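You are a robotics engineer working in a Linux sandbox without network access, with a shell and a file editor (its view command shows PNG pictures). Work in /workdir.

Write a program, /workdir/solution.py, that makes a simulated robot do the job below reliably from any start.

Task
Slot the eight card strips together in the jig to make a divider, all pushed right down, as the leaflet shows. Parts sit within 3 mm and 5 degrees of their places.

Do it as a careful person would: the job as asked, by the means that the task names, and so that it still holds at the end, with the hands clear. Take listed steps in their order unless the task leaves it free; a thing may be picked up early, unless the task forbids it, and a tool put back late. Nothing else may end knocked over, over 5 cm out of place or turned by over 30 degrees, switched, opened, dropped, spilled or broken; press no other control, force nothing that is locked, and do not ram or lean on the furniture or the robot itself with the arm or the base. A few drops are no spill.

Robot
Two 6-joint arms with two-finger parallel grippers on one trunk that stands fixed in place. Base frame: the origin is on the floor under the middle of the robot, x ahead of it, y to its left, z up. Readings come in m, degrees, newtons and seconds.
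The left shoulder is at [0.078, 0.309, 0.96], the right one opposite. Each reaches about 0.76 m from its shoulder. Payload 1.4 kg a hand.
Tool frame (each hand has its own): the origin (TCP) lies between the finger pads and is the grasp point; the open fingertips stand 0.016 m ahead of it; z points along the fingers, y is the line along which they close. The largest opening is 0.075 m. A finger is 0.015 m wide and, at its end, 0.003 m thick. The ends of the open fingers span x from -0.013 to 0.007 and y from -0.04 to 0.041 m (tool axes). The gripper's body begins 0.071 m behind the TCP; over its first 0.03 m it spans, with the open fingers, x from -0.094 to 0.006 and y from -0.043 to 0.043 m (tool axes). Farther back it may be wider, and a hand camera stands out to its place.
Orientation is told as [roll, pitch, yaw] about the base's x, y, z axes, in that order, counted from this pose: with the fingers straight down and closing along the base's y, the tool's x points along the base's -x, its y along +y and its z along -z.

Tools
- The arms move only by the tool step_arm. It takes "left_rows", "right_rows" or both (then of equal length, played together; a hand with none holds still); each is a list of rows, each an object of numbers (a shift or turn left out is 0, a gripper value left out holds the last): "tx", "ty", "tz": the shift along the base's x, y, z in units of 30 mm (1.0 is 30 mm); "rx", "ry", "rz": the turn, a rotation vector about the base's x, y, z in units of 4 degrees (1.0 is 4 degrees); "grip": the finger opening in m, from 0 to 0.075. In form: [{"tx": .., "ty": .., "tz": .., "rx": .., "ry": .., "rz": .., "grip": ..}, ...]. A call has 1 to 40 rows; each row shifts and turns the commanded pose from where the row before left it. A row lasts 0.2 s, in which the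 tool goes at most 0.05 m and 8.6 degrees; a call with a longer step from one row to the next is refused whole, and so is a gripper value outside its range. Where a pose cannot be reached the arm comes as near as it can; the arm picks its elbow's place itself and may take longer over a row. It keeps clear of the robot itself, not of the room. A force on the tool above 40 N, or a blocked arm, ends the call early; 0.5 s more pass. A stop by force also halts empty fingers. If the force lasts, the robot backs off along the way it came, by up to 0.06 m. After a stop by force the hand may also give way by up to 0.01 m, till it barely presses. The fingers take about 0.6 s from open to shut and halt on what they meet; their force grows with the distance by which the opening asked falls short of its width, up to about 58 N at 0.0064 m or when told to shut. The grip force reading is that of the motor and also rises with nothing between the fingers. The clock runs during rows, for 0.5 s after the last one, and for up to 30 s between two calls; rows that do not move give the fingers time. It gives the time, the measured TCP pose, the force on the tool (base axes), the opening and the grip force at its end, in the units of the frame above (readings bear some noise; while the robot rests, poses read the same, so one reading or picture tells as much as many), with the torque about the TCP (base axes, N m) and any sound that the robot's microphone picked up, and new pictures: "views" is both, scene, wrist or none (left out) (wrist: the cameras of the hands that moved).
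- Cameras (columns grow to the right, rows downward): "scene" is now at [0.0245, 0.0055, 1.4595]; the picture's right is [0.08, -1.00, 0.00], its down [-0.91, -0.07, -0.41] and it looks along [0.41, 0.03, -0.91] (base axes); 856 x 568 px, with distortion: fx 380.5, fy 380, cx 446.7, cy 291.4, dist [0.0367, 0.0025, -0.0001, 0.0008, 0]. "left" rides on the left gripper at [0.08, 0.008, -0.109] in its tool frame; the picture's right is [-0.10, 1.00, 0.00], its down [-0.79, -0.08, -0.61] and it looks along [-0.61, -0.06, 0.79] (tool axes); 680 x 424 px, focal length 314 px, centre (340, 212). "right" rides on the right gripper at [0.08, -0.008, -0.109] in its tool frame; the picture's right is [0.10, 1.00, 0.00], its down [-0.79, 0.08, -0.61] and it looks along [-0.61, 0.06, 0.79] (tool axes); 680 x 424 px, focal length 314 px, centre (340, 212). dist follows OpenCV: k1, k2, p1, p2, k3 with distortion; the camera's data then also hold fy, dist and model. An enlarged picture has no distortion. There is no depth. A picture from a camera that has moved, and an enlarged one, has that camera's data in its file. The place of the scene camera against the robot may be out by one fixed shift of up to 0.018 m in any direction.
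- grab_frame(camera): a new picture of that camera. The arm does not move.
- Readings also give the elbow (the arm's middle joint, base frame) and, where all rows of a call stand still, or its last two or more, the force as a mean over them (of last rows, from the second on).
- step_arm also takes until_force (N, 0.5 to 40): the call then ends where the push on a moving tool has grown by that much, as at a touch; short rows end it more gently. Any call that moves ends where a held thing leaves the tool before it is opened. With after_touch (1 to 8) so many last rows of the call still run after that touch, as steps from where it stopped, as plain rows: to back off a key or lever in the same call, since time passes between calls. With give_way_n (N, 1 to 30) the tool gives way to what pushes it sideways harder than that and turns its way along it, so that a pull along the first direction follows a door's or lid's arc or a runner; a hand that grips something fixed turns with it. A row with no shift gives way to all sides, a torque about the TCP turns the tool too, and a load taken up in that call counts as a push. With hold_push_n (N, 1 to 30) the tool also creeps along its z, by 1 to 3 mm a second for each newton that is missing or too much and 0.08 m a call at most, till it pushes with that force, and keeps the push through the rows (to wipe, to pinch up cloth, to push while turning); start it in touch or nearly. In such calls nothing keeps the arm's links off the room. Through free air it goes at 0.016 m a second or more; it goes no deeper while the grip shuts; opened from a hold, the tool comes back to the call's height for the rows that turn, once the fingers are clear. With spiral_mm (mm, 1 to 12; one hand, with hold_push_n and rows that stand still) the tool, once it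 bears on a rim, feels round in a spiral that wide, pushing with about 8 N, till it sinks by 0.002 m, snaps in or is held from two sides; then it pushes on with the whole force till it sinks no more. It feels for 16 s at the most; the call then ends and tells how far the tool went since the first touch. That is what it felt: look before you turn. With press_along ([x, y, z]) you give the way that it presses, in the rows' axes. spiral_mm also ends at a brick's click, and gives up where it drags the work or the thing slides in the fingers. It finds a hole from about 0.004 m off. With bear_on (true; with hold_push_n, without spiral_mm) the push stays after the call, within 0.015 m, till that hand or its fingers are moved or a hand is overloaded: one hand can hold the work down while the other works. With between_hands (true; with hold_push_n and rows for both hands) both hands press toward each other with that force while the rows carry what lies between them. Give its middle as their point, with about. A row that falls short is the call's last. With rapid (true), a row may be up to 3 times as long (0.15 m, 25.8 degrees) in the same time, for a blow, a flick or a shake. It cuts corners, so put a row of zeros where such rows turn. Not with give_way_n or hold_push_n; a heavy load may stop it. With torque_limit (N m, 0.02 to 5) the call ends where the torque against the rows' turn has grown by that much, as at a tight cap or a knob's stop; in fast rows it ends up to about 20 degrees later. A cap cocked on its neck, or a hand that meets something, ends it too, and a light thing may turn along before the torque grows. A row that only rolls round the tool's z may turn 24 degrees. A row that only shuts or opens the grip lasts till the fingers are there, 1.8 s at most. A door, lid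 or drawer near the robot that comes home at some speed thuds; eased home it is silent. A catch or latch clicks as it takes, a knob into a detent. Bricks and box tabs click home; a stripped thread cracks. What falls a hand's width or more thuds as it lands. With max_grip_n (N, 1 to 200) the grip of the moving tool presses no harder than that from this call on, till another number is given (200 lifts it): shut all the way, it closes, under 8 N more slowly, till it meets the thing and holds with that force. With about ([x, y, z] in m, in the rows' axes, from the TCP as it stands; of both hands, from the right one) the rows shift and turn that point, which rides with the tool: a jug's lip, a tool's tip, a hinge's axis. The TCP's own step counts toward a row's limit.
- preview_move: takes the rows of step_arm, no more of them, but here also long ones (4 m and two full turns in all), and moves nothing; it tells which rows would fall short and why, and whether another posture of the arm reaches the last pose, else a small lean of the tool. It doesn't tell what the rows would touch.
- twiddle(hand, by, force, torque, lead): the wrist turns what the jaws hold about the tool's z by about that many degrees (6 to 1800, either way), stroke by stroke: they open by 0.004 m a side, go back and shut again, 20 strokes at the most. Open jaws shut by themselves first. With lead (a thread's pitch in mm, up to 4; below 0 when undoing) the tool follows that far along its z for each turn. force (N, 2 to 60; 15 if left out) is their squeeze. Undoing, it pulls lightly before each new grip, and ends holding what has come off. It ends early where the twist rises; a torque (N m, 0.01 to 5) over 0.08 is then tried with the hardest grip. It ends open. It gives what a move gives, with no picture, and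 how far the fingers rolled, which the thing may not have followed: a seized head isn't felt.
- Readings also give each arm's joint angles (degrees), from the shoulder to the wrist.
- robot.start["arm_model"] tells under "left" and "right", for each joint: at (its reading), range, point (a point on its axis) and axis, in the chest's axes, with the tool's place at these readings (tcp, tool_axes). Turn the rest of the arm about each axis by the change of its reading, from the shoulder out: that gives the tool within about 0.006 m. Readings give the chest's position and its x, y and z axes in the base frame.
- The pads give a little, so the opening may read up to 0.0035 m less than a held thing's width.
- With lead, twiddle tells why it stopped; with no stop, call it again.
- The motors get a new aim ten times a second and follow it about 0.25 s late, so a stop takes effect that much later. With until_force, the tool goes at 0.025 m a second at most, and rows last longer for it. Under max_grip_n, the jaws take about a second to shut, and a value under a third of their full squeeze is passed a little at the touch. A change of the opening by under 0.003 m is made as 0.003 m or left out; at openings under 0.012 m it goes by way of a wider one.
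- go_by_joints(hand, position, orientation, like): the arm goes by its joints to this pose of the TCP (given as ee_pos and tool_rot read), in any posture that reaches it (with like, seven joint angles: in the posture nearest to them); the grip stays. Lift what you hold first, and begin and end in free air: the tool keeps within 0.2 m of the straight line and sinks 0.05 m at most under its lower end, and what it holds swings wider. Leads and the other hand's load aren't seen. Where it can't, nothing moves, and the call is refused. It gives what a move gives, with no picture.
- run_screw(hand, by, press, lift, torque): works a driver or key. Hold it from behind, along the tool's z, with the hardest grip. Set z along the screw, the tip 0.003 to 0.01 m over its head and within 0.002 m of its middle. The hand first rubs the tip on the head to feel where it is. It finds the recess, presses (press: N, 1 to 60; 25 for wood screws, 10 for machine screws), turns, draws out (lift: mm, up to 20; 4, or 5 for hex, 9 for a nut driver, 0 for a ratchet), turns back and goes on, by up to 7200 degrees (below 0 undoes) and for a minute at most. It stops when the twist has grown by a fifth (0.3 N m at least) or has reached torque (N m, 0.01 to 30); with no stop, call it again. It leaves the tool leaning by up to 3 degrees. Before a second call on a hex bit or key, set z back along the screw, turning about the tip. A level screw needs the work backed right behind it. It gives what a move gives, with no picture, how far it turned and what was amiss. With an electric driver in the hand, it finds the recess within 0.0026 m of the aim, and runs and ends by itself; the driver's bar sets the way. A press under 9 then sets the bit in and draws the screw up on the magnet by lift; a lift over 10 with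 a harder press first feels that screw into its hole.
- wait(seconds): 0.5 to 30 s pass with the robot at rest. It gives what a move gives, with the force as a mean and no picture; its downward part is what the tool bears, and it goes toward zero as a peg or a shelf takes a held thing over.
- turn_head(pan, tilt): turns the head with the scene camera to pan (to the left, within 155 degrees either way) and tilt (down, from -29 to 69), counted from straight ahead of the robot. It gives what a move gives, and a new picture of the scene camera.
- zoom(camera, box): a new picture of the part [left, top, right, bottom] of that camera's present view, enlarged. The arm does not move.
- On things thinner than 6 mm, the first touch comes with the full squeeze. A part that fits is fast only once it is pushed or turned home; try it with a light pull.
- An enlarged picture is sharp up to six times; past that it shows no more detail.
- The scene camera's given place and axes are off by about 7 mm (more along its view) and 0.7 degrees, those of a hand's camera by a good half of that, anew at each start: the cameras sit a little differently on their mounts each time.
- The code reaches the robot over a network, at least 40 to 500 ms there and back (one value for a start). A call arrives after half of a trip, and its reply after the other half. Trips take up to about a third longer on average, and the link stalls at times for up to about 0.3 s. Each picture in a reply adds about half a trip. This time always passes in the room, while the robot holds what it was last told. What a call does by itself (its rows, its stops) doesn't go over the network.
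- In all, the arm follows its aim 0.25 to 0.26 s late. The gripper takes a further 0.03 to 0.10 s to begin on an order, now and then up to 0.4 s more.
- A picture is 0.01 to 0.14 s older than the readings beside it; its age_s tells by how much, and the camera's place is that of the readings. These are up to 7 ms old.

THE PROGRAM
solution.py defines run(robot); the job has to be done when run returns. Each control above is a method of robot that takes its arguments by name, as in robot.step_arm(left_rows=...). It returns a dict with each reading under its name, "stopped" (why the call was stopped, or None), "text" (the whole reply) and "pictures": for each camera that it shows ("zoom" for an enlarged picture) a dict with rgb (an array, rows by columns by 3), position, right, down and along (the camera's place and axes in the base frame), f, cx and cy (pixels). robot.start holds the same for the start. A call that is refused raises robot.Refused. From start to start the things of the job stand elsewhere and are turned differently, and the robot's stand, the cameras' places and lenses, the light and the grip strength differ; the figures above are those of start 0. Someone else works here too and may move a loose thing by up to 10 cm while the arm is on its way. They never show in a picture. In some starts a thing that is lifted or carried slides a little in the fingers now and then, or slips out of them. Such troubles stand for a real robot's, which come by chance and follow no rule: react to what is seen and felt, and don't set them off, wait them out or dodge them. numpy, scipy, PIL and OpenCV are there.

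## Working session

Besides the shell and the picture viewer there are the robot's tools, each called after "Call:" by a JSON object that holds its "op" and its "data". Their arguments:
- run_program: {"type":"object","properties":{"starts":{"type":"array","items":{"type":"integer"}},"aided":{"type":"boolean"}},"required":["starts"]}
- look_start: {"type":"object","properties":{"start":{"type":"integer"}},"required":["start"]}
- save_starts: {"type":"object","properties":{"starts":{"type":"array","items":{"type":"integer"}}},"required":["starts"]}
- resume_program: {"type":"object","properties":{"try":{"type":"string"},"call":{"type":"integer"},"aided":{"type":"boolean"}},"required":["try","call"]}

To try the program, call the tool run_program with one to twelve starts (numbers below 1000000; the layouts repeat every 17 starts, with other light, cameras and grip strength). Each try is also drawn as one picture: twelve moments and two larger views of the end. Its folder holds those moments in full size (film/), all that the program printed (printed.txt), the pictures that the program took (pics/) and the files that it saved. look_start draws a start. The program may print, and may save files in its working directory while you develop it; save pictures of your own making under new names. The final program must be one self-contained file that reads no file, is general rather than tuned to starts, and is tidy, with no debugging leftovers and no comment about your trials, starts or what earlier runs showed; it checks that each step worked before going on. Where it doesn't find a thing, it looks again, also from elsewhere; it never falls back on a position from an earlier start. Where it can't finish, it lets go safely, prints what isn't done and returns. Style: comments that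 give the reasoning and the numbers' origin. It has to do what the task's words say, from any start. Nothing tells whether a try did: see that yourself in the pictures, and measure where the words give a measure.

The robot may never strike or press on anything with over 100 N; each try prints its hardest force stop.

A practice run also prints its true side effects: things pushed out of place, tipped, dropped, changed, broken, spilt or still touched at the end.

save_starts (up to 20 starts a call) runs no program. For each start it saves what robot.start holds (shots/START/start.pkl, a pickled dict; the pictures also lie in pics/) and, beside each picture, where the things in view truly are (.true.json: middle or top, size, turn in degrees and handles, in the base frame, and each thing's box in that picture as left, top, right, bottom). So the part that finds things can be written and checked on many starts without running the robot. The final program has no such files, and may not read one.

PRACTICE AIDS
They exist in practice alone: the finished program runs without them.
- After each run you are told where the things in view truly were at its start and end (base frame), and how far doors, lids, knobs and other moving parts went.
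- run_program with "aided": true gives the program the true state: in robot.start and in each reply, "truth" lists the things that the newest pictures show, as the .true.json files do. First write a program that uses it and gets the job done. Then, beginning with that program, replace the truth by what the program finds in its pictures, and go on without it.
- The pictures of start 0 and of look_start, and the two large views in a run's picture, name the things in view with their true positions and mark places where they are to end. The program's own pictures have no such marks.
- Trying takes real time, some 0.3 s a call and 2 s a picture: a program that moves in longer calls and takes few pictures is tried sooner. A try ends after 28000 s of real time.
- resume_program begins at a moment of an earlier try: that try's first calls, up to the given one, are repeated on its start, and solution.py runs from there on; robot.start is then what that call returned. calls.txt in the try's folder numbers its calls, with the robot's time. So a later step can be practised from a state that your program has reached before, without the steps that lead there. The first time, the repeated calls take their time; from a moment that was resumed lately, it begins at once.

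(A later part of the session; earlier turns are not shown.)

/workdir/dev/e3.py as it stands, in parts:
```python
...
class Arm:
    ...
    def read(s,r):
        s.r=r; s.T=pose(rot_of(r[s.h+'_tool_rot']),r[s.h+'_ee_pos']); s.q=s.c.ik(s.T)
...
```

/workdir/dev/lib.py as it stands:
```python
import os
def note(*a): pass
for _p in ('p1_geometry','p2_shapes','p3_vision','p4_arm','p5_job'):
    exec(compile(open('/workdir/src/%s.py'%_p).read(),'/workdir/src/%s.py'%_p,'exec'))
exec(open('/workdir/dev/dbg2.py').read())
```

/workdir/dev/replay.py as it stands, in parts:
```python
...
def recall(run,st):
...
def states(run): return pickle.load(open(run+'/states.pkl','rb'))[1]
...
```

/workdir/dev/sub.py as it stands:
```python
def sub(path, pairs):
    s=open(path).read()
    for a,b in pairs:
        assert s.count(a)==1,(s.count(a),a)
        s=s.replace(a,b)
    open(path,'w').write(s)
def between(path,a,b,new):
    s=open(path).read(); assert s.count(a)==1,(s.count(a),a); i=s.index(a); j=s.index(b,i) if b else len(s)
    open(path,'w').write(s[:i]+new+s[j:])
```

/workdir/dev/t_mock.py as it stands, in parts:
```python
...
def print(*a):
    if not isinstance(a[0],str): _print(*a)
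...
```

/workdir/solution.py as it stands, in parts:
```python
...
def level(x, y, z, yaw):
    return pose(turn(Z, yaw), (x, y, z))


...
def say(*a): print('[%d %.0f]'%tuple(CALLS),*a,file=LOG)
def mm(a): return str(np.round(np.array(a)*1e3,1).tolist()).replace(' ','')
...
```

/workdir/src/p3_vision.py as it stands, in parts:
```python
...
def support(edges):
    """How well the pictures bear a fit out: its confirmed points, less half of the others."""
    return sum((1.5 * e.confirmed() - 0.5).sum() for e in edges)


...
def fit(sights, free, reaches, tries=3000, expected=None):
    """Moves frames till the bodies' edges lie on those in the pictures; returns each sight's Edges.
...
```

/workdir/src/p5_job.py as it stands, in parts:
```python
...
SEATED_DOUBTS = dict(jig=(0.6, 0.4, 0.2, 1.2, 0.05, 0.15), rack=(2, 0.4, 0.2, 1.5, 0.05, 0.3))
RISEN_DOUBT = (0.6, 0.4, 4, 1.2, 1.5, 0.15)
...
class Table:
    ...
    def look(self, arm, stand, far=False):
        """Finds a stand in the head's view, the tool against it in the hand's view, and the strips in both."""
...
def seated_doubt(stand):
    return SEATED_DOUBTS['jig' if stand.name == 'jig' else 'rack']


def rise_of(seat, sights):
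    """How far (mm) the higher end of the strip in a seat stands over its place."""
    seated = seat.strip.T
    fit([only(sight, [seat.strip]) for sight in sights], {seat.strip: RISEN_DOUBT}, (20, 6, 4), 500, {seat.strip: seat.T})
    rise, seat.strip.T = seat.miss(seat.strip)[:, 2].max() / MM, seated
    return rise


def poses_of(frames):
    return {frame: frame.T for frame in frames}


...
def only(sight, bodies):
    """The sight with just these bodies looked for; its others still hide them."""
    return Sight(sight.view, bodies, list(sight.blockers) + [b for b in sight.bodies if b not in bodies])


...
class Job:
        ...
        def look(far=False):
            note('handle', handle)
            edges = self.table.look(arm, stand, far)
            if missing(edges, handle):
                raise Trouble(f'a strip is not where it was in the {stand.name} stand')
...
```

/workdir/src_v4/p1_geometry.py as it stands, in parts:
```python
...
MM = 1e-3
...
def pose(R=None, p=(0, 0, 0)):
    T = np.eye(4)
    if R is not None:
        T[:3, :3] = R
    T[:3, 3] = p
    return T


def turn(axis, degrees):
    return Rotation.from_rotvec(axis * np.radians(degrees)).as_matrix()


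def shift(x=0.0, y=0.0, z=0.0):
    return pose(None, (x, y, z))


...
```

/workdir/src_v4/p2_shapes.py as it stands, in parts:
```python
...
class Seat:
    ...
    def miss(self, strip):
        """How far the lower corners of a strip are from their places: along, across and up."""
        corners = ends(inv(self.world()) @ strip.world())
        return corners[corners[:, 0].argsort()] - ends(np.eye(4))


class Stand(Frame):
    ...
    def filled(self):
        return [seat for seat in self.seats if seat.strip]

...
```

```bash
cd /workdir && sed -n 330,640p src/p5_job.py; cat dev/hook.py; cat build.sh
```

```text
        # The pads give, so the opening reads a millimetre or two less than what is held.
        if not max(width - 4 * MM, 0.4 * MM) < arm.opening < width + 2 * MM:
            raise Trouble(f'the {arm.name} fingers shut to {arm.opening / MM:.1f} mm on something {width / MM:.1f} mm thick')

    def let_go(self, arm):
        """Takes the load off, so that the arm doesn't spring, then opens the fingers and rises clear."""
        if np.linalg.norm(difference(arm.chain.fk(arm.aim), arm.read)[:3]) > 4 * MM:
            arm.creep(arm.tool.T, 6 * MM)
        arm.held = None
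        arm.grip(min(arm.opening + 0.02, 0.045))
        arm.line(arm.within_reach(shift(z=0.035) @ arm.tool.T), 0.012)

    def take(self, arm, seat, end, grip):
        """Grips the strip in a seat from that end, and takes it over into the hand's frame."""
        strip = seat.strip
        self.grasp(arm, seat.stand, strip, end @ grip, 2.3 * MM)
        # The pads draw the strip into their middle plane; in that plane it stays where it stood.
        d = untwist(inv(strip.world() @ end @ grip) @ arm.tool.T) * [1, 0, 1, 0, 1, 0]
        seat.strip, arm.held = None, Strip(strip.kind, inv(grip @ twist(d)), arm.tool)

    def pick(self, arm, seat, end, grip):
        self.take(arm, seat, end, grip)
        arm.creep(shift(z=(seat.rim + 10) * MM) @ arm.tool.T, 4 * MM)
        if arm.opening < 0.4 * MM:
            raise Trouble(f'the {arm.name} hand has lost its strip')

    # --- Putting a strip in

    def insert(self, arm, seat):
        """Puts the held strip into a seat and lets go."""
        def goal(rise):
            return shift(z=rise * MM) @ seat.world() @ ENDS[end] @ inv(arm.held.T)
        self.make_room(arm)
        for _ in range(3):
            cost, end = cheapest(strain(arm, seat.world() @ ENDS @ inv(arm.held.T), seat.rim + 7))
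            if cost == np.inf:
                raise Trouble(f'the {arm.name} arm cannot reach the seat with this grip')
            self.show_strip(arm, seat.stand)
            arm.travel(goal((CLEAR - seat.world()[2, 3]) / MM))
            self.table.look(arm, seat.stand, far=True)
            self.line_up(arm, seat, goal)
            if self.enter(arm, seat, goal) and self.push_home(arm, seat, goal):
                break
            arm.creep(goal(seat.rim + 10), 4 * MM)
        else:
            raise Trouble(f'a strip does not go down in the {seat.stand.name} stand')
        grip = inv(arm.held.T)
        if self.release(arm, seat) > 3:
            self.take(arm, seat, ENDS[end], grip)
            self.push_home(arm, seat, goal)
            if self.release(arm, seat) > 4:
                print(f'A strip in the {seat.stand.name} stand still seems to stand high after a second push.')

    def show_strip(self, arm, stand):
        """Holds the strip over a stand with its face towards the head, to see how it sits in the fingers."""
        x, y = (stand.T - self.table.head.T)[:2, 3]
        over = level(*stand.T[:2, 3] - 0.03 * unit((x, y)), CLEAR + 0.015, np.degrees(np.arctan2(y, x)) + 90)
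        slants = np.array([0, 25, -25])
        tools = np.array([arm.within_reach(over @ level(0, 0, 0, slant) @ end @ inv(arm.held.T)) for end in ENDS for slant in slants])
        costs = strain(arm, tools, 0) + np.linalg.norm(tools[:, :3, 3] - over[:3, 3], axis=1) / 0.03 + np.tile(abs(slants), 2) / 8
        for best in np.argsort(costs)[:3]:
            if arm.margin(tools[best]) > 0.4:
                arm.travel(tools[best])
                self.table.look(arm, stand, far=True)
                note('shown', best, arm.checked)
                if arm.checked:
                    return

    def line_up(self, arm, seat, goal):
        """Holds the strip 7 mm over its slots, till a look confirms that it is well within their mouths."""
        for _ in range(3):
            arm.settle(goal(seat.rim + 7))
            self.table.look(arm, seat.stand)
            miss = seat.miss(arm.held)
            note('miss', miss)
            if abs(miss[:, :2]).max() < 2.5 * MM and np.ptp(miss[:, 2]) < 4 * MM:
                break
        if abs(miss[:, :2]).max() > 1.5 * MM:
            arm.settle(goal(seat.rim + 7))

    def enter(self, arm, seat, goal):
        """Lowers the strip past each gate; tells whether it got past. The soft arm trails by up to 8 mm in
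        free air, and turns each further centimetre into 3 N on a strip that is caught."""
        for gate in seat.gates:
            for beyond in (16, 26):
                arm.creep(goal(gate - beyond))
                note('down', gate - beyond, seat.miss(arm.held), arm)
                if seat.miss(arm.held)[:, 2].max() < (gate - 7) * MM:
                    break
            else:
                return False
        return True

    def push_home(self, arm, seat, goal):
        """Pushes the strip down with some 3 N, or 8 N if need be; tells whether a look shows it down."""
        for beyond in (10, 25):
            arm.creep(goal(-beyond), 4 * MM)
            note('down', -beyond, seat.miss(arm.held), arm)
            self.table.look(arm, seat.stand)
            note('miss', seat.miss(arm.held))
            if seat.miss(arm.held)[:, 2].max() < 6 * MM:
                return True
        return False

    def release(self, arm, seat):
        """Lets go of the strip in a seat and sees that it has stayed; returns how high (mm) it seems to stand."""
        seat.fill()
        self.let_go(arm)
        edges = self.table.look(arm, seat.stand)
        if missing(edges, seat.strip):
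            raise Trouble(f'the strip is not in its seat in the {seat.stand.name} stand')
        rise = rise_of(seat, [e.sight for e in edges])
        note('released', '%.2f' % tally(edges, seat.strip)[0], 'rise %.1f' % rise)
        return rise

    def rack_place(self, arm):
        """The empty seat in its rack that is easiest for the held strip, and the tool's pose there."""
        seats = [seat for seat in self.rack(arm.held.kind).seats if not seat.strip]
        tools = np.array([seat.world() for seat in seats])[:, None] @ ENDS @ inv(arm.held.T)
        _, best, end = cheapest(strain(arm, tools, 35))
        return seats[best], tools[best, end]

    # --- Drawing the jig within reach

    def worst_cost(self, kind, jig_poses):
        """The cost of the hardest of the seats of a kind that are still empty, for jig poses (..., 4, 4)."""
        sources = self.rack(kind).filled()
        costs = [transfer_costs(self.arm(kind), sources, seat, jig_poses).min((-1, -2, -3)) for seat in self.empty_seats(kind) if sources]
        return np.max(costs + [np.zeros(jig_poses.shape[:-2])], axis=0)

    def handles(self):
        """What the jig can be held by, and how thick that is: its rails, or the topmost strips in it."""
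        seats = self.jig.filled()
        if seats:
            return [seat.strip for seat in seats if seat.kind == seats[-1].kind], 2.3 * MM
        return [Frame(level(side * 98.2 * MM, 0, (48 - HEIGHT) * MM, 90), self.jig) for side in (-1, 1)], 23.5 * MM

    def jig_pose(self, move):
        return level(*self.jig.T[:2, 3] + move[:2], TABLE, yaw_of(self.jig.T) + move[2])

    def free_moves(self):
        """The moves (x, y, yaw) of the jig on which it stays on the table, keeps clear of the racks and comes
        no nearer to the leaflet behind it than it has stood."""
        def outline(move):
            return carry(self.jig_pose(move), self.jig.corners(0.004))
        racks = [carry(rack.T, rack.corners(0.004)) for rack in map(self.rack, (LOWER, UPPER))]
        xs = np.r_[outline(np.zeros(3))[:, 0], outline(-self.drawn)[:, 0]]
        front, back = min(self.table.front - 0.02, xs.min()), xs.max() + 0.003

        def is_free(corners):
            return front <= corners[:, 0].min() and corners[:, 0].max() < back and not any(overlap(corners, r) for r in racks)
        return np.array([np.zeros(3)] + [m for m in JIG_MOVES - self.drawn if all(is_free(outline(m * part)) for part in (1, 0.6, 0.3))])

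    def bring_within_reach(self, kind):
        """Draws the jig nearer or round, if that makes the hardest seats easier by more than it costs."""
        def costs(poses):
            return self.worst_cost(kind, poses) + (np.minimum(self.worst_cost(UPPER, poses), 8) if kind == LOWER else 0)
        if costs(self.jig.T) < 2.5:
            return
        moves = self.free_moves()
        poses = np.array([self.jig_pose(move) for move in moves])
        total = costs(poses) + 2 * moves.any(1) + move_size(moves) + 2 * out_of_place(moves + self.drawn)
        note('reach', kind, total[0], total.min(), moves[total.argmin()])
        for best in np.argsort(total):
            if best == 0 or total[best] == np.inf or self.draw_jig(poses[best]):
                return

    def return_jig(self):
        """Slides the jig back as near to its place as a hand reaches, if it had to be drawn far."""
        if out_of_place(self.drawn):
            moves = self.free_moves()
            moves = moves[~out_of_place(1.1 * (moves + self.drawn))]
            note('reach', 'back', 0, 0, self.drawn)
            order = np.argsort(move_size(moves) + 2 * move_size(moves + self.drawn))
            if not any(self.draw_jig(self.jig_pose(move)) for move in moves[order]) or out_of_place(self.drawn):
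                raise Trouble('the jig is not back in its place')

    def draw_jig(self, target):
        """Slides the jig to a pose with a free hand; tells whether one can reach with some ease."""
        handles, width = self.handles()
        places = np.array([[T @ handle.T for handle in handles] for T in (self.jig.T, target)])
        arms = [arm for arm in self.arms if not arm.held]
        cost, a, h, end, grip = cheapest(np.array([grip_strains(arm, places, 35).max(0) for arm in arms]) + GRIP_COSTS)
        note('draw', cost)
        if cost > 12:
            return False
        self.grasp(arms[a], self.jig, handles[h], ENDS[end] @ GRIPS[grip], width)
        start = self.jig.T
        try:
            self.slide(arms[a], target)
            self.let_go(arms[a])
            self.table.look(arms[a], self.jig)
        finally:
            self.drawn += np.r_[(self.jig.T - start)[:2, 3], wrap(yaw_of(self.jig.T) - yaw_of(start))]
        return True

    def slide(self, arm, target):
        """Moves the gripped jig over the table. The soft arm trails by what that takes, about a centimetre."""
        hold = inv(arm.tool.T) @ self.jig.T
        goal = target @ inv(hold)
        try:
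            arm.creep(goal, 3 * MM)
            note('drawn', difference(arm.tool.T, goal), arm)
            lag = np.clip(difference(arm.tool.T, goal) * [1, 1, 0, 0, 0, 1], *np.outer((-1, 1), (0.015, 0.015, 1, 1, 1, 0.08)))
            arm.creep(moved(goal, lag), 3 * MM)
            note('drawn', difference(arm.tool.T, goal), arm)
        finally:
            self.jig.T = on_table(arm.tool.T @ hold)

    # --- The whole

    def fill(self, kind):
        arm = self.arm(kind)
        while self.empty_seats(kind):
            if not arm.held:
                sources = self.rack(kind).filled()
                if not sources:
                    raise Trouble(f'no {kind} strip is left in the rack')
                self.bring_within_reach(kind)
                cost, source, end, grip = cheapest(transfer_costs(arm, sources, self.empty_seats(kind)[0], self.jig.T))
                note('plan', kind, round(cost, 1), source, end, 'lean', grip // 2 * 5, 'offset', grip % 2)
                if cost == np.inf:
                    raise Trouble(f'the {arm.name} arm cannot reach both the rack and the seat')
                self.pick(arm, sources[source], ENDS[end], GRIPS[grip])
            self.insert(arm, self.empty_seats(kind)[0])

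    def back_off(self):
        """Frees the hands of all but a strip that is still held, and lifts them clear."""
        for arm in self.arms:
            if arm.held and arm.opening < 0.4 * MM:
                arm.held = None
            rise = CLEAR - arm.lowest(arm.tool.T)
            if rise > 0.01:
                if arm.held:
                    arm.creep(arm.within_reach(shift(z=rise) @ arm.tool.T), 4 * MM)
                else:
                    self.let_go(arm)

    def survey(self):
        for arm in self.arms:
            arm.park()
        self.table.survey()

    def carry_on(self, new_grip):
        """Does what is left of the job, from whatever state it is in. With new_grip, a strip that is in a
        hand first goes back to its rack, so that its grip and the jig's place are chosen anew."""
        self.back_off()
        self.survey()
        for kind in (UPPER, LOWER):
            arm = self.arm(kind)
            if len(arm.sightings) < 2:
                self.get_bearings(arm, self.jig)
                self.get_bearings(arm, self.rack(kind))
            if arm.held and new_grip:
                self.insert(arm, self.rack_place(arm)[0])
        self.fill(LOWER)
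        self.fill(UPPER)
        self.return_jig()
        self.survey()
        if self.seated() < 8:
            raise Trouble('the last look does not show all the strips in their seats')

    def seated(self):
        return len(self.jig.filled()) if 'jig' in self.table.stands else 0

    def empty_hand(self, arm):
        """Puts a held strip back into its rack; where sight fails, it is lowered over an empty seat and left."""
        with suppress(Trouble):
            self.back_off()
            if arm.held:
                self.insert(arm, self.rack_place(arm)[0])
        if arm.held:
            tool = arm.within_reach(self.rack_place(arm)[1])
            with suppress(Trouble):
                arm.travel(shift(z=0.04) @ tool)
                arm.creep(tool)
            self.let_go(arm)
        arm.park()

    def run(self):
        """Works on till the job is done, or five tries in a row have brought no further strip in."""
        most = failures = 0
        while failures < 5:
            try:
                self.carry_on(new_grip=failures > 1)
                return print('The divider is together: all eight strips are seen in their seats.')
            except (Trouble, self.table.robot.Refused) as trouble:
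                print(f'With {self.seated()} strips in: {trouble}.')
                note('TROUBLE', trouble)
            most, failures = max(most, self.seated()), 1 if self.seated() > most else failures + 1
        for arm in self.arms:
            with suppress(Trouble, self.table.robot.Refused):
                self.empty_hand(arm)
        print(f'Not finished: {8 - self.seated()} of the eight strips are not seen in their seats in the jig.')
        if out_of_place(self.drawn):
            print('The jig is not back in its place.')


def run(robot):
    Job(robot).run()


# ---- development hooks
exec(open('/workdir/dev/dbg2.py').read())
os.makedirs('fits',exist_ok=True)
LOG=open('log.txt','w',buffering=1); T0=time.time(); NLOOK=[0]; CALLS=[0,0.]; TRUTH=[None]; STATES=[]; SEEN={}
def say(*a): print('[%d %.0f]'%tuple(CALLS),*a,file=LOG)
def mm(a): return str(np.round(np.array(a)*1e3,1).tolist()).replace(' ','')
def true_strips():
    t=TRUTH[0] or []; jig=[x for x in t if x['name']=='divider jig']
    if not jig: return ''
    J=level(*jig[0]['centre'][:2],TABLE+PLATE*MM+HEIGHT*MM/2,jig[0]['yaw']); out=[]
    for x in t:
        if x['name']=='divider strip':
            p=carry(inv(J),x['centre'])*1e3
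            seated=abs(p[2])<1.6 and abs(wrap(2*x['tilt']))<3
            if abs(p[:2]).max()<125 and not seated: out.append('(%.0f %.0f %.0f y%.0f t%.0f)'%(*p,wrap(2*(x['yaw']-jig[0]['yaw']))/2,x['tilt']))
    return ' T '+''.join(out)
def held_error(arm,stand):
    t=TRUTH[0] or []; name={'jig':'divider jig'}.get(stand.name,stand.name+' strip rack'); S=[x for x in t if x['name']==name]
    if not S or not arm.held: return ''
    W=arm.held.world(); c=carry(W,(0,0,HEIGHT*MM/2))+np.r_[S[0]['centre'][:2]-stand.T[:2,3],0]
    x=min((x for x in t if x['name']=='divider strip'),key=lambda x:np.linalg.norm(x['centre']-c),default=None)
    if not x: return ''
    d=W[:3,:3].T@(x['centre']-c)*1e3; dt=abs(wrap(2*x['tilt']))/2-np.degrees(np.arccos(min(W[2,2],1)))
    return ' %s(%.0f %.0f %.0f t%.0f)'%('ERR' if abs(d).max()>3.5 or abs(dt)>2.5 else 'e',*d,dt)
BEF=[None]; HANDLE=[None]; CS=[]
def note(what,*a):
    if what=='survey':
        edges,tb=a
        say('survey',' '.join('%s %s %.1f %.2f;'%(n,mm(s.T[:2,3]),yaw_of(s.T),tally(edges,*s.bodies())[0]) for n,s in tb.stands.items()))
        sheet([draw(e) for e in edges],'fits/survey%d.jpg'%CALLS[0],3,640)
    elif what=='census':
        CS.append('%.2f'%a[2])
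        if a[1] is a[0].seats[-1]: say('census',a[0].name,*CS); CS.clear()
    elif what=='draw':
        if a[0]<12: say(what,'%.1f'%a[0])
    elif what=='handle': HANDLE[0]=a[0]
    elif what=='before':
        tb,arm,stand,far=a; NLOOK[0]+=1; BEF[0]=(arm.tool.T,stand.T,arm.held and arm.held.T)
        STATES.append(dict(n=NLOOK[0],call=CALLS[0],arm=arm.name,q=arm.q,errors=arm.errors,opening=arm.opening,camera=arm.camera.T,head=tb.head.T,stand=stand.name,far=far,nsight=len(arm.sightings),
            held=arm.held and (arm.held.kind,arm.held.T),rest=arm.held and arm.held.rest,loose=[i for i,s in enumerate(stand.seats) if s.strip and s.strip is HANDLE[0]],truth=TRUTH[0],
            stands={n:(s.T,[t.strip and t.strip.T for t in s.seats]) for n,s in tb.stands.items()})); HANDLE[0]=None
    elif what=='look':
        edges,arm,stand=a; Tt,Ts,Th=BEF[0]; loose=[stand.seats[i].strip for i in STATES[-1]['loose']]
        t=lambda *b:'/'.join('%.2f(%d)'%tally([e],*b) for e in edges)
        say('look',NLOOK[0],arm.name[0],stand.name,t(*stand.bodies()),'dtool',show(difference(Tt,arm.tool.T)),'| ds',mm((stand.T-Ts)[:2,3]),'%.1f'%(yaw_of(stand.T)-yaw_of(Ts)),
            *(('| held',t(arm.held),show(inv(Th)@arm.held.T),held_error(arm,stand)) if arm.held else ()),*(('| loose',t(*loose)) if loose else ()),true_strips() if stand.name=='jig' else '')
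        STATES[-1].update(tool1=arm.tool.T,stand1=stand.T,held1=arm.held and arm.held.T,camera1=arm.camera.T)
        sheet([draw(e) for e in edges],'fits/%03d.jpg'%NLOOK[0],2,856)
    elif what=='lost':
        edges,stand=a; say('LOST',NLOOK[0],'%.2f(%d)'%tally(edges,*stand.bodies()),'l%.2f'%likeness(edges[0],stand))
        sheet([draw(e) for e in edges],'fits/lost%03d.jpg'%NLOOK[0],1,856)
    elif what=='slid':
        if a[0]>6: say('SLID' if a[0]>15 else '  slid?','%.0f'%a[0],show(inv(a[1].held.rest)@a[1].held.T),'%.2f(%d)'%a[2])
    elif what=='tool':
        if len(a[0])>2 or (len(a[0])>1 and a[0][1][0]>a[0][0][0]): say('  tool',' '.join('%.0f/%.2f'%r for r in a[0]))
    elif what=='settle': say('  settle',a[1]+1,show(a[0]),'trim',show(a[2]))
    elif what=='gripped': say(what,a[0].opening,a[0].force,'err',a[0].errors[:6],mm(a[0].errors[6:]),'head',mm(a[0].head_shift))
    elif what=='drawn': say(what,show(a[0]),a[1].force,a[1].opening)
    elif what=='miss': say('  miss',mm(a[0]))
    elif what=='down': say('  down %.0f'%a[0],mm(a[1]),a[2].force,'m%.2f'%a[2].margin(a[2].tool.T))
    else: say(what,*a)
class Spy:
    def __init__(s,r): s.r=r; s.start=r.start; s.Refused=r.Refused
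    def __getattr__(s,n):
        def f(**k):
            out=getattr(s.r,n)(**k); CALLS[0]+=1; CALLS[1]=out.get('time',CALLS[1]) or CALLS[1]
            if out.get('truth'):
                TRUTH[0]=out['truth']
                for x in TRUTH[0]:
                    if x['name']!='divider strip':
                        p=np.r_[np.array(x['centre'][:2])*1e3,x['yaw']]; o=SEEN.setdefault(x['name'],p)
                        if np.hypot(*(p-o)[:2])>4 or abs(wrap(2*(p-o)[2]))>5: say('MOVED',x['name'],p-o); SEEN[x['name']]=p
            if out.get('stopped') or 'out of reach' in out['text'] or 'sound' in out['text'] or 'hear' in out['text']: say('!!',n,[l for l in out['text'].split('\n') if not l.startswith(('left_','right_','chest','head','time','right joints','left joints'))])
            return out
        return f
_run=run
def run(robot):
    try: _run(Spy(robot))
    finally:
        print('real %.0f s, cpu %.0f, calls %d, robot time %.0f'%(time.time()-T0,time.process_time(),*CALLS))
        pickle.dump((dict(arm_model=robot.start['arm_model']),STATES),open('states.pkl','wb'))
#!/bin/bash
cd /workdir
cat src/p1_geometry.py src/p2_shapes.py src/p3_vision.py src/p4_arm.py src/p5_job.py dev/hook.py > solution.py
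python -m py_compile solution.py && echo built
```

```bash
cd /workdir && ls runs | tail -15; cat runs/021_start71/printed.txt | head -20; grep -n "released\|rise" runs/021_start71/log.txt; cat dev/t_rise.py; cat dev/replay.py
```

```text
019_start66
019_start67
020_start65
021_start70
021_start71
021_start72
021_start73
021_start74
021_start75
021_start76
021_start77
021_start80
021_start81
021_start82
021_start99
A strip in the jig stand still seems to stand high after a second push.
The divider is together: all eight strips are seen in their seats.
real 1325 s, cpu 75, calls 458, robot time 780
40:[85 165] released 0.90 rise 0.3
62:[141 255] released 0.86 rise 0.4
82:[189 332] released 0.88 rise 0.7
100:[227 396] released 0.88 rise 0.7
120:[276 486] released 0.85 rise 5.1
133:[310 530] released 0.92 rise 4.0
151:[351 604] released 0.96 rise 3.3
160:[373 633] released 0.97 rise 4.0
178:[412 700] released 0.97 rise -0.1
197:[453 773] released 0.98 rise 0.5
exec(open('/workdir/dev/replay.py').read())
for run in sys.argv[1:]:
    SS=states(run); A=[]; B=[]; C=[]; S=[]
    for a,st in zip(SS,SS[1:]):
        if not (a['held'] and not st['held'] and st['stand']=='jig' and st['loose'] and 'stand1' in st): continue
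        tb,arm,stand,loose,far=recall(run,st); seat=stand.seats[st['loose'][0]]
        for s in stand.filled(): s.strip.T=s.T
        edges=tb.look(arm,stand); sights=[e.sight for e in edges]
        A.append(rise_of(seat,sights)); S.append(tally(edges,seat.strip)[0])
        for out,dz,tilt in ((B,4,0),(C,8,0)):
            s=seat; T,T0=s.T,s.strip.T; s.T=s.strip.T=s.strip.rest=T@shift(z=-dz*MM)@pose(turn(Y,tilt)); out.append(rise_of(s,sights)); s.T=s.strip.rest=T; s.strip.T=T0
    print(run,np.round(A,1),np.round(B,1),np.round(C,1),'min share %.2f'%min(S),flush=True)
exec(open('/workdir/dev/lib.py').read())
import glob
ST0=pickle.load(open('/workdir/shots/8/start.pkl','rb'))
import functools
@functools.lru_cache(None)
def picmap(run):
    calls=[int(l.split()[0]) for l in open(run+'/calls.txt') if l.split()[-1] in('zoom','grab_frame','turn_head')]
    files=sorted((f[:-4] for f in glob.glob(run+'/pics/*.png')),key=lambda f:int(os.path.basename(f).split('_')[0]))[3:]
    assert len(files)==len(calls),(len(files),len(calls))
    return dict(zip(calls,files))
class Fake:
    def __init__(s,run,st): s.run,s.st,s.start=run,st,ST0
    def grab_frame(s,camera): return {'pictures':{camera:loadpic(picmap(s.run)[s.st['call']-1])}}
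def recall(run,st):
    r=Fake(run,st); tb=Table(r); tb.head=Frame(st['head'])
    for n,(T,strips) in st['stands'].items():
        s=tb.stands[n]=Stand(n,T)
        for seat,t in zip(s.seats,strips):
            if t is not None: seat.fill(); seat.strip.T=t
    arm=Arm(r,st['arm']); arm.q=st['q']; arm.errors=st['errors']; arm.camera.T=st['camera']; arm.opening=st['opening']; arm.tool.T=arm.true_pose(arm.q)
    for side,f in zip((-1,1),arm.fingers): f.T=shift(y=side*max(arm.opening,2*MM)/2)
    arm.sightings=[None]*st['nsight']; arm.record_sighting=arm.come_to_rest=lambda:None
    if st['held']: arm.held=Strip(*st['held'],arm.tool)
    stand=tb.stands[st['stand']]; head=View(loadpic(picmap(run)[st['call']]),tb.head); tb.zoom=lambda s:head
    return tb,arm,stand,[stand.seats[i].strip for i in st['loose']],st['far']
def states(run): return pickle.load(open(run+'/states.pkl','rb'))[1]
def final(tb,arm,stand,st):
    arm.tool.T,stand.T,arm.camera.T=st['tool1'],st['stand1'],st['camera1']
    if arm.held: arm.held.T=st['held1']
```

```bash
cd /workdir && sed -n 100,165p runs/021_start71/log.txt | cut -c1-220; ls runs/021_start71/ runs/021_start71/fits | head -80 | tr '\n' ' '
```

```text
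[227 396] released 0.88 rise 0.7
[227 396] plan upper 1.1 1 0 lean 25 offset 0
[232 410] look 39 r grey 0.84(522)/0.98(1143) dtool -1.7 -1.9 -1.4 -0.2 -0.3 -0.2 | ds [-0.0,-0.0] -0.0 | loose 0.92(64)/0.97(154) 
[237 421]   settle 2 -1.0 -0.4 -0.6 -0.0 0.3 0.1 trim 1.5 0.2 0.9 0.0 -0.4 0.0
[240 422] look 40 r grey 0.90(544)/0.98(963) dtool -1.6 0.6 0.6 0.2 0.0 0.1 | ds [-0.0,-0.0] -0.0 | loose 0.89(85)/0.94(100) 
[242 427]   settle 1 -0.9 -0.3 -1.0 0.1 0.2 0.2 trim 1.8 0.3 1.3 -0.0 -0.5 -0.0
[245 428] look 41 r grey 0.90(540)/0.98(961) dtool -0.3 0.6 0.0 0.0 -0.0 0.1 | ds [-0.0,-0.0] 0.0 | loose 0.90(84)/0.97(98) 
[246 431] gripped 0.0011 [-0.5  0.   0.4] err [ 0.81 -0.86 -0.12 -3.15  1.56 -1.89] [-21.4,11.1,-4.8] head [-4.9,16.7]
[251 441] look 42 r jig 0.72(386)/0.90(1035) dtool 1.9 2.6 -1.4 -0.2 -0.6 -0.0 | ds [0.0,-0.1] -0.0 | held 0.84(73)/0.94(199) 0.7 0.1 -2.3 0.1 -0.4 0.4  
[251 441] shown 0 True
[255 450] look 43 r jig 0.91(507)/0.91(617) dtool 3.1 0.2 -3.8 -0.1 -0.0 0.0 | ds [-0.0,-0.0] 0.0 | held 0.92(72)/0.50(4) -0.3 -0.0 0.1 0.1 0.0 -0.1  
[261 463]   settle 3 0.2 -0.2 -3.5 -0.3 0.0 0.1 trim 1.1 2.3 5.7 0.6 -0.7 -0.0
[264 464] look 44 r jig 0.89(518)/0.92(541) dtool -0.5 0.2 -0.4 -0.1 -0.0 -0.0 | ds [-0.0,-0.0] 0.0 | held 0.92(72)/0.50(4) 0.1 -0.1 0.1 -0.1 0.1 0.0  
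[264 464]   miss [[0.0,0.2,58.5],[0.0,0.5,58.9]]
[265 469]   down 40 [[2.0,0.4,38.3],[2.0,0.1,38.7]] [2.6 3.4 0.4] m1.51
[266 474]   down 11 [[0.0,-0.6,17.6],[0.0,-0.2,16.2]] [ 1.3  1.  -0.7] m1.67
[267 477]   down -10 [[-0.2,-0.8,0.7],[-0.2,0.0,-0.7]] [2.5 1.4 1.3] m1.73
[270 478] look 45 r jig 0.85(611)/0.92(391) dtool -0.3 -0.3 0.3 -0.1 -0.1 0.1 | ds [-0.0,-0.0] 0.0 | held 0.90(73)/0.00(0) 0.2 0.1 0.2 0.1 0.2 0.1  
[270 478]   miss [[-0.2,-1.0,1.2],[-0.2,0.4,0.0]]
[276 486] look 46 r jig 0.91(605)/0.90(494) dtool 0.1 0.5 -0.6 0.0 -0.1 -0.1 | ds [-0.0,0.0] 0.0 
[276 486] released 0.85 rise 5.1
[281 492] look 47 r jig 0.89(620)/0.92(532) dtool 0.8 -0.6 0.1 0.0 0.0 -0.1 | ds [0.0,-0.0] -0.0 | loose 0.92(60)/0.62(13) 
[286 503]   settle 2 0.8 0.9 3.2 0.3 -0.4 0.0 trim 1.4 2.0 1.9 0.4 -0.4 -0.0
[289 504] look 48 r jig 0.89(700)/0.90(395) dtool -0.8 0.0 0.1 0.0 -0.1 0.2 | ds [0.0,0.0] 0.0 | loose 0.92(79)/0.00(0) 
[291 509]   settle 1 0.6 0.9 3.0 0.3 -0.3 0.2 trim 1.2 1.6 0.7 0.2 -0.2 -0.1
[294 510] look 49 r jig 0.90(700)/0.90(399) dtool -0.9 0.7 0.2 -0.0 -0.0 0.1 | ds [0.0,0.0] 0.0 | loose 0.92(79)/0.00(0) 
[296 515]   settle 1 0.6 0.9 3.7 0.2 -0.3 -0.0 trim 0.9 1.2 -0.8 0.2 -0.1 -0.1
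[299 516] look 50 r jig 0.88(696)/0.89(402) dtool -0.1 0.2 -0.0 0.1 0.1 0.1 | ds [-0.0,0.0] 0.0 | loose 0.95(80)/0.00(1) 
[300 519] gripped 0.0011 [-1.1 -1.6  0.3] err [ 0.85 -0.29 -0.28 -3.37  2.01 -2.18] [-19.5,11.5,-2.8] head [-5.0,18.5]
[301 521]   down -10 [[-0.5,-1.4,-0.2],[-0.5,-0.7,-0.2]] [0.7 1.7 3.5] m1.67
[304 522] look 51 r jig 0.87(599)/0.91(409) dtool -0.1 0.1 0.3 0.0 -0.0 -0.0 | ds [0.0,-0.0] -0.0 | held 0.91(68)/0.00(1) 0.0 -0.0 0.4 0.0 0.2 -0.0  
[304 522]   miss [[-0.4,-1.5,0.1],[-0.4,-0.8,0.7]]
[310 530] look 52 r jig 0.92(594)/0.92(485) dtool 0.1 0.5 -0.6 -0.0 -0.1 -0.1 | ds [-0.0,0.0] 0.0 
[310 530] released 0.92 rise 4.0
[310 530] plan upper 0.4 0 0 lean 15 offset 0
[314 538] look 53 r grey 0.75(589)/0.98(1096) dtool -0.6 1.6 -1.0 -0.3 -0.2 -0.0 | ds [0.0,-0.0] 0.0 | loose 0.87(70)/0.92(157) 
[317 545]   settle 1 0.7 0.6 1.7 0.0 -0.1 -0.0 trim 0.7 1.0 -1.5 0.1 -0.1 -0.1
[320 546] look 54 r grey 0.83(557)/0.98(1055) dtool -0.3 -0.3 -0.3 0.4 -0.0 0.2 | ds [0.0,-0.0] 0.0 | loose 0.92(88)/0.96(115) 
[321 549] gripped 0.0011 [-0.8 -0.2  0.9] err [ 0.38 -0.89  0.06 -3.28  1.5  -2.43] [-20.8,15.1,-5.7] head [-4.9,18.4]
[326 559] look 55 r jig 0.77(421)/0.92(1042) dtool 0.2 1.0 0.1 -0.1 -0.1 -0.0 | ds [0.0,0.2] -0.0 | held 0.88(74)/0.93(194) 0.5 -0.1 -0.7 0.2 -0.1 0.2  
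[326 559] shown 0 True
[330 568] look 56 r jig 0.84(607)/0.92(1124) dtool 0.4 -0.6 0.1 0.3 0.0 -0.1 | ds [-0.0,-0.0] 0.0 | held 0.90(72)/0.81(16) -0.1 0.0 0.1 0.0 -0.0 0.0  
[336 580]   settle 3 0.7 0.2 -0.4 0.2 0.0 -0.0 trim 0.4 2.4 0.6 0.2 -0.3 -0.0
[339 582] look 57 r jig 0.86(628)/0.92(1077) dtool -0.0 -0.2 -0.1 -0.1 0.0 0.1 | ds [-0.0,0.0] -0.0 | held 0.96(73)/0.61(18) -0.1 0.0 -0.0 0.1 -0.0 -0.0  
[339 582]   miss [[-0.7,-0.1,62.1],[-0.7,-0.1,62.0]]
[340 587]   down 40 [[0.8,0.8,40.5],[0.8,0.8,41.1]] [0.6 1.9 1.2] m1.29
[341 592]   down 11 [[-0.8,-1.1,12.7],[-0.8,-0.8,12.2]] [-2.8 -2.3 -0.5] m1.59
[342 595]   down -10 [[-1.0,-0.8,0.1],[-1.0,-0.6,-0.7]] [0.3 0.5 3. ] m1.68
[345 596] look 58 r jig 0.93(754)/0.92(928) dtool -0.8 0.0 0.3 0.1 0.0 0.1 | ds [0.0,-0.0] -0.0 | held 0.99(75)/0.67(12) 0.0 0.0 0.2 -0.2 0.1 0.2  
[345 596]   miss [[-0.2,-1.8,0.4],[-0.2,-0.5,0.0]]
[351 604] look 59 r jig 0.92(734)/0.92(1039) dtool 0.4 -0.0 -0.5 0.0 -0.1 -0.1 | ds [-0.0,0.0] 0.0 
[351 604] released 0.96 rise 3.3
[356 610] look 60 r jig 0.89(699)/0.93(1070) dtool -0.0 -0.0 0.2 0.1 0.0 0.0 | ds [-0.0,0.0] 0.0 | loose 0.99(70)/0.97(32) 
[359 618]   settle 1 0.8 0.7 1.6 0.0 -0.2 -0.0 trim 0.0 2.1 0.0 0.2 -0.2 -0.0
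[362 619] look 61 r jig 0.93(800)/0.92(931) dtool 0.1 -0.8 -0.0 0.0 -0.0 -0.0 | ds [0.0,-0.0] -0.0 | loose 0.96(84)/0.89(18) 
[363 621] gripped 0.0011 [-1.3 -1.3 -0.5] err [ 0.36 -0.26 -0.27 -3.54  1.74 -2.44] [-21.7,13.0,-2.1] head [-4.9,18.2]
[364 624]   down -10 [[-0.2,-1.3,0.2],[-0.2,-0.1,-0.3]] [1.1 0.  3.8] m1.69
[367 625] look 62 r jig 0.91(752)/0.92(941) dtool -0.1 0.0 0.3 -0.1 0.1 0.1 | ds [-0.0,-0.0] -0.0 | held 0.97(71)/0.69(13) -0.0 0.1 0.2 0.1 0.1 -0.0  
[367 625]   miss [[0.2,-1.7,0.2],[0.2,-0.3,0.4]]
[373 633] look 63 r jig 0.91(741)/0.92(1042) dtool 0.5 -0.0 -0.4 0.0 -0.0 -0.2 | ds [-0.0,0.0] 0.0 
[373 633] released 0.97 rise 4.0
[373 633] plan upper 0.2 0 0 lean 10 offset 0
[377 640] look 64 r grey 0.87(495)/0.98(886) dtool -0.1 0.6 -0.5 0.3 0.0 0.0 | ds [0.0,-0.0] 0.0 | loose 0.94(70)/0.99(125) 
[380 647]   settle 1 -0.2 1.5 0.2 -0.1 0.1 0.1 trim 0.1 1.5 -0.1 0.2 -0.3 -0.1
[383 648] look 65 r grey 0.86(514)/0.97(820) dtool -0.7 -0.7 0.1 -0.0 -0.2 -0.1 | ds [-0.0,-0.0] -0.0 | loose 0.91(85)/0.98(97) 
[384 650] gripped 0.0011 [-0.9  0.1  1.2] err [ 0.27 -0.62 -0.02 -3.53  1.54 -2.43] [-22.0,14.7,-3.7] head [-5.1,18.4]
runs/021_start71/: calls.txt film film.png fits log.txt pics printed.txt solution.py states.pkl  runs/021_start71/fits: 001.jpg 002.jpg 003.jpg 004.jpg 005.jpg 006.jpg 007.jpg 008.jpg 009.jpg 010.jpg 011.jpg 012.jpg 013.jpg 014.jpg 015.jpg 016.jpg 017.jpg 018.jpg 019.jpg 020.jpg 021.jpg 022.jpg 023.jpg 024.jpg 025.jpg 026.jpg 027.jpg 028.jpg 029.jpg 030.jpg 031.jpg 032.jpg 033.jpg 034.jpg 035.jpg 036.jpg 037.jpg 038.jpg 039.jpg 040.jpg 041.jpg 042.jpg 043.jpg 044.jpg 045.jpg 046.jpg 047.jpg 048.jpg 049.jpg 050.jpg 051.jpg 052.jpg 053.jpg 054.jpg 055.jpg 056.jpg 057.jpg 058.jpg 059.jpg 060.jpg 061.jpg 062.jpg 063.jpg 064.jpg 065.jpg 066.jpg 067.jpg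 068.jpg 
```

View /workdir/runs/021_start71/fits/052.jpg

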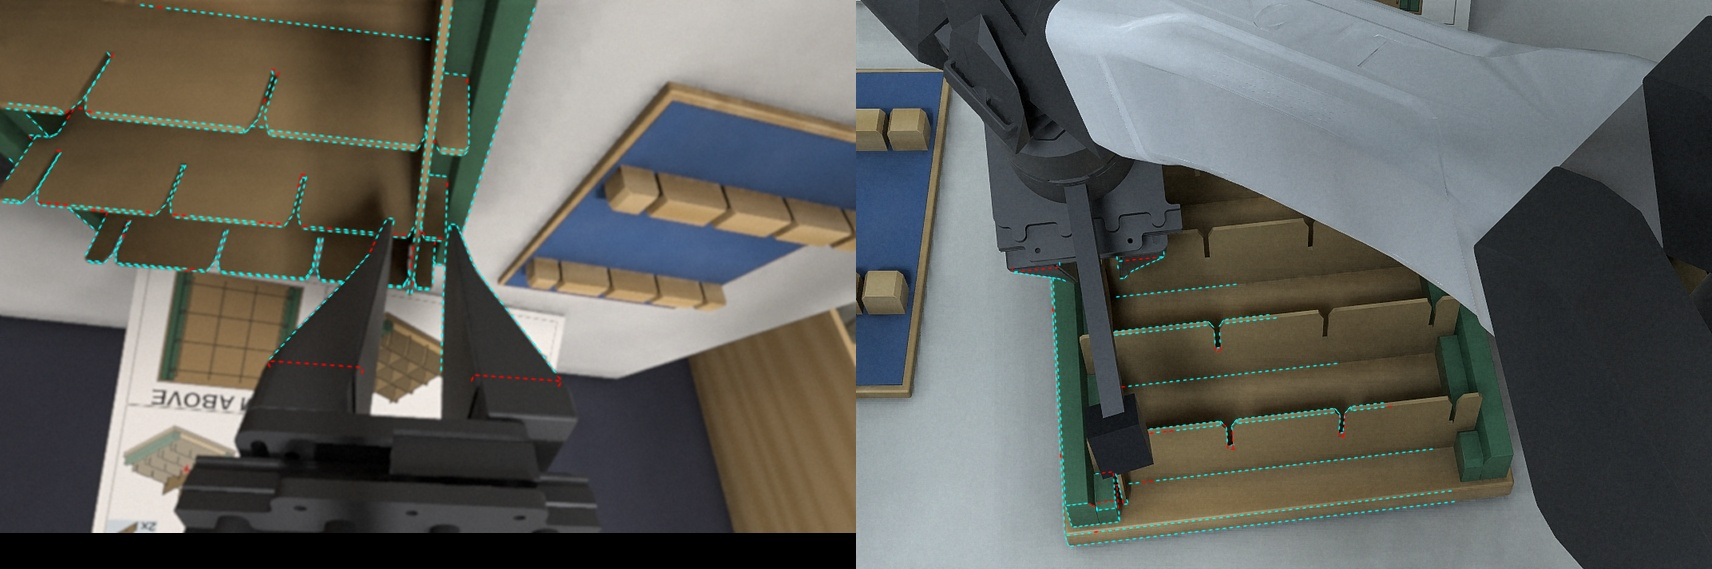

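View /workdir/runs/021_start71/film.png

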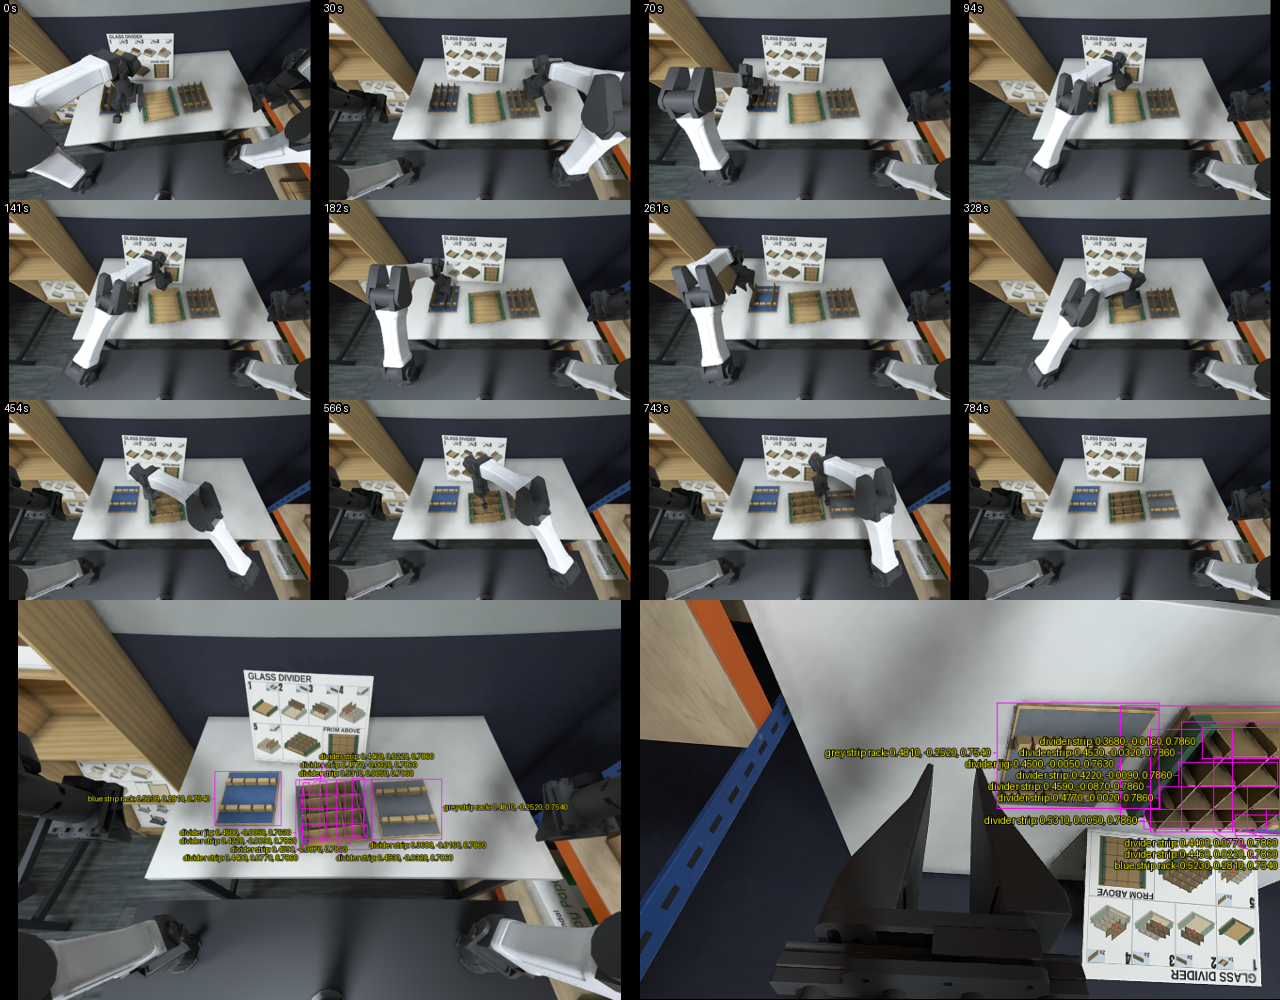

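```bash
cd /workdir && cat > dev/t_rise2.py <<'EOF'
exec(open('/workdir/dev/replay.py').read())
def rise2(seat,sights):
    sights=[only(s,[seat.strip]) for s in sights]; seated=seat.strip.T
    seat.strip.T=seat.T
    e0=fit(sights,{seat.strip:SEATED_DOUBTS['jig']},(10,6,4),0,{seat.strip:seat.T}); s0=support(e0)
    e1=fit(sights,{seat.strip:RISEN_DOUBT},(20,6,4),500,{seat.strip:seat.T}); s1=support(e1)
    rise,seat.strip.T=seat.miss(seat.strip)[:,2].max()/MM,seated
    return '%.0f/%.0f'%(rise,s1-s0)
for run in sys.argv[1:]:
    SS=states(run); A=[]; B=[]; C=[]
    for a,st in zip(SS,SS[1:]):
        if not (a['held'] and not st['held'] and st['stand']=='jig' and 'stand1' in st): continue
        tb,arm,stand,loose,far=recall(run,st)
        new=[i for i,(p,q) in enumerate(zip(a['stands']['jig'][1],st['stands']['jig'][1])) if p is None and q is not None]
        if not new: continue
        seat=stand.seats[new[0]]
        for s in stand.filled(): s.strip.T=s.T
        edges=tb.look(arm,stand); sights=[e.sight for e in edges]
        A.append(rise2(seat,sights))
        for out,dz,tilt in ((B,4,0),(C,8,0)):
            s=seat; T,T0=s.T,s.strip.T; s.T=s.strip.T=s.strip.rest=T@shift(z=-dz*MM)@pose(turn(Y,tilt)); out.append(rise2(s,sights)); s.T=s.strip.rest=T; s.strip.T=T0
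    print(run[-2:],*A,' | ',*B,' | ',*C,flush=True)
EOF
export OMP_NUM_THREADS=1; (python dev/t_rise2.py runs/021_start7[0-4] > /tmp/a.txt 2>&1 &) ; python dev/t_rise2.py runs/021_start7[5-7] runs/021_start8* > /tmp/b.txt 2>&1; sleep 15; cat /tmp/a.txt /tmp/b.txt
```

```text
70 1/-2 1/0 1/0 1/1 3/-0 3/-2 1/4 1/1 0/-0  |  5/124 5/85 5/65 5/58 4/6 5/6 4/4 5/12 4/28  |  9/208 9/168 9/170 9/72 5/-0 6/-2 8/14 9/24 8/33
71 0/2 0/2 1/0 1/9 5/-0 4/-4 3/2 4/-2 0/0 1/-3  |  4/60 4/106 5/139 5/160 6/9 5/7 5/5 5/6 4/13 4/26  |  6/163 8/208 9/158 9/219 7/2 8/6 7/8 8/10 8/28 8/82
72 0/0 1/9 1/3 1/-2 1/-2 1/-2 1/2 1/-3  |  4/36 5/98 5/76 5/67 5/29 5/56 4/50 5/73  |  5/78 9/150 9/124 9/100 9/34 9/57 8/79 9/84
73 0/0 1/-4 1/0 1/-0 0/2 1/4 0/-2 0/6  |  4/44 4/54 5/107 5/62 2/-2 4/2 4/6 4/23  |  8/141 8/134 9/126 9/75 2/-0 7/7 8/10 8/50
74 3/2 1/0 0/0 1/0 0/0 0/0 1/-2 1/-1  |  4/4 5/6 4/16 5/30 4/99 4/97 5/96 4/30  |  2/-0 7/7 8/47 8/64 8/143 8/142 9/152 8/62
75 0/1 1/-3 1/2 1/2 1/-3 0/-2 0/0 1/2  |  4/52 5/35 5/112 5/101 5/0 4/16 4/44 5/62  |  8/179 9/146 9/158 9/136 8/32 8/48 8/42 9/62
76 2/5 1/0 1/2 1/0 1/-3 0/0 1/0 2/-6  |  3/-2 4/12 5/28 5/36 5/75 4/68 5/68 5/33  |  3/3 8/24 9/53 9/81 9/172 8/132 4/53 9/73
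77 1/4 1/0 1/1 1/-2 0/0 1/2 1/3 1/-2  |  5/176 5/71 5/55 1/-8 4/-2 5/6 5/18 5/64  |  9/200 8/147 9/134 5/60 8/19 8/40 8/46 9/72
80 0/2 1/2 0/-2 0/1 1/1 1/-3 1/0 2/4  |  4/96 4/76 4/60 4/58 5/52 5/78 5/80 5/38  |  8/124 9/100 8/105 8/56 9/126 9/130 9/126 9/68
81 0/-1 0/-2 1/2 0/0 1/12 1/0 0/1 1/4  |  4/88 4/81 5/64 4/73 5/13 5/20 4/46 5/75  |  8/132 8/130 9/94 8/77 9/54 8/57 8/55 9/78
82 1/-0 0/2 0/2 0/1 1/0 1/1 0/0 0/-2  |  4/22 4/52 4/58 4/56 5/116 5/100 4/103 4/70  |  8/52 8/60 8/58 8/74 9/149 9/138 8/150 8/70
```

```bash
cd /workdir && cp -r src src_v5 && python - <<'EOF'
exec(open('dev/sub.py').read())
between('src/p5_job.py','def rise_of(seat, sights):','def poses_of(frames):','''def rise_of(seat, sights):
    """How far (mm) the higher end of the strip in a seat is seen to stand over its place. One that shows only
    edge on fits at any height, so a rise counts only where it fits better than none."""
    strip, seated = seat.strip, seat.strip.T
    sights, place = [only(sight, [strip]) for sight in sights], {strip: seat.T}
    down = fit(sights, {strip: seated_doubt(seat.stand)}, (10, 6, 4), 0, place)
    risen = fit(sights, {strip: RISEN_DOUBT}, (20, 6, 4), 500, place)
    rise, strip.T = seat.miss(strip)[:, 2].max() / MM, seated
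    return rise if support(risen) > support(down) + 4 else 0.0


''')
EOF
grep -n "def rise_of" -A 14 src/p5_job.py
cat > dev/hook_move.py <<'EOF'

# ---- belief corruption: stands "moved" while the arm is on its way
RNG=np.random.default_rng(int(time.time()*1000)%100000)
def _corrupt(stand):
    if RNG.random()<0.3:
        k=RNG.integers(4); pitch=0.055 if stand.name=='jig' else 0.044
        if k==0: d=np.array([0,pitch*RNG.choice([-1,1]),0])
        elif k==1: d=np.array([0.055*RNG.choice([-1,1]),0,0])
        else:
            a=RNG.uniform(0,6.3); r=RNG.uniform(0.01,0.1); d=np.array([r*np.cos(a),r*np.sin(a),RNG.uniform(-12,12)*(k==3)])
        stand.T=stand.T@level(d[0],d[1],0,d[2]); say('CORRUPT',stand.name,mm(d[:2]),'%.0f'%d[2])
_grasp,_insert=Job.grasp,Job.insert
def grasp(self,arm,stand,*a): _corrupt(stand); return _grasp(self,arm,stand,*a)
def insert(self,arm,seat): _corrupt(seat.stand); return _insert(self,arm,seat)
Job.grasp,Job.insert=grasp,insert
EOF
./build.sh && cat dev/hook_move.py >> solution.py && python -m py_compile solution.py
```

```text
234:def rise_of(seat, sights):
235-    """How far (mm) the higher end of the strip in a seat is seen to stand over its place. One that shows only
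236-    edge on fits at any height, so a rise counts only where it fits better than none."""
237-    strip, seated = seat.strip, seat.strip.T
238-    sights, place = [only(sight, [strip]) for sight in sights], {strip: seat.T}
239-    down = fit(sights, {strip: seated_doubt(seat.stand)}, (10, 6, 4), 0, place)
240-    risen = fit(sights, {strip: RISEN_DOUBT}, (20, 6, 4), 500, place)
241-    rise, strip.T = seat.miss(strip)[:, 2].max() / MM, seated
242-    return rise if support(risen) > support(down) + 4 else 0.0
243-
244-
245-def poses_of(frames):
246-    return {frame: frame.T for frame in frames}
247-
248-
built
```

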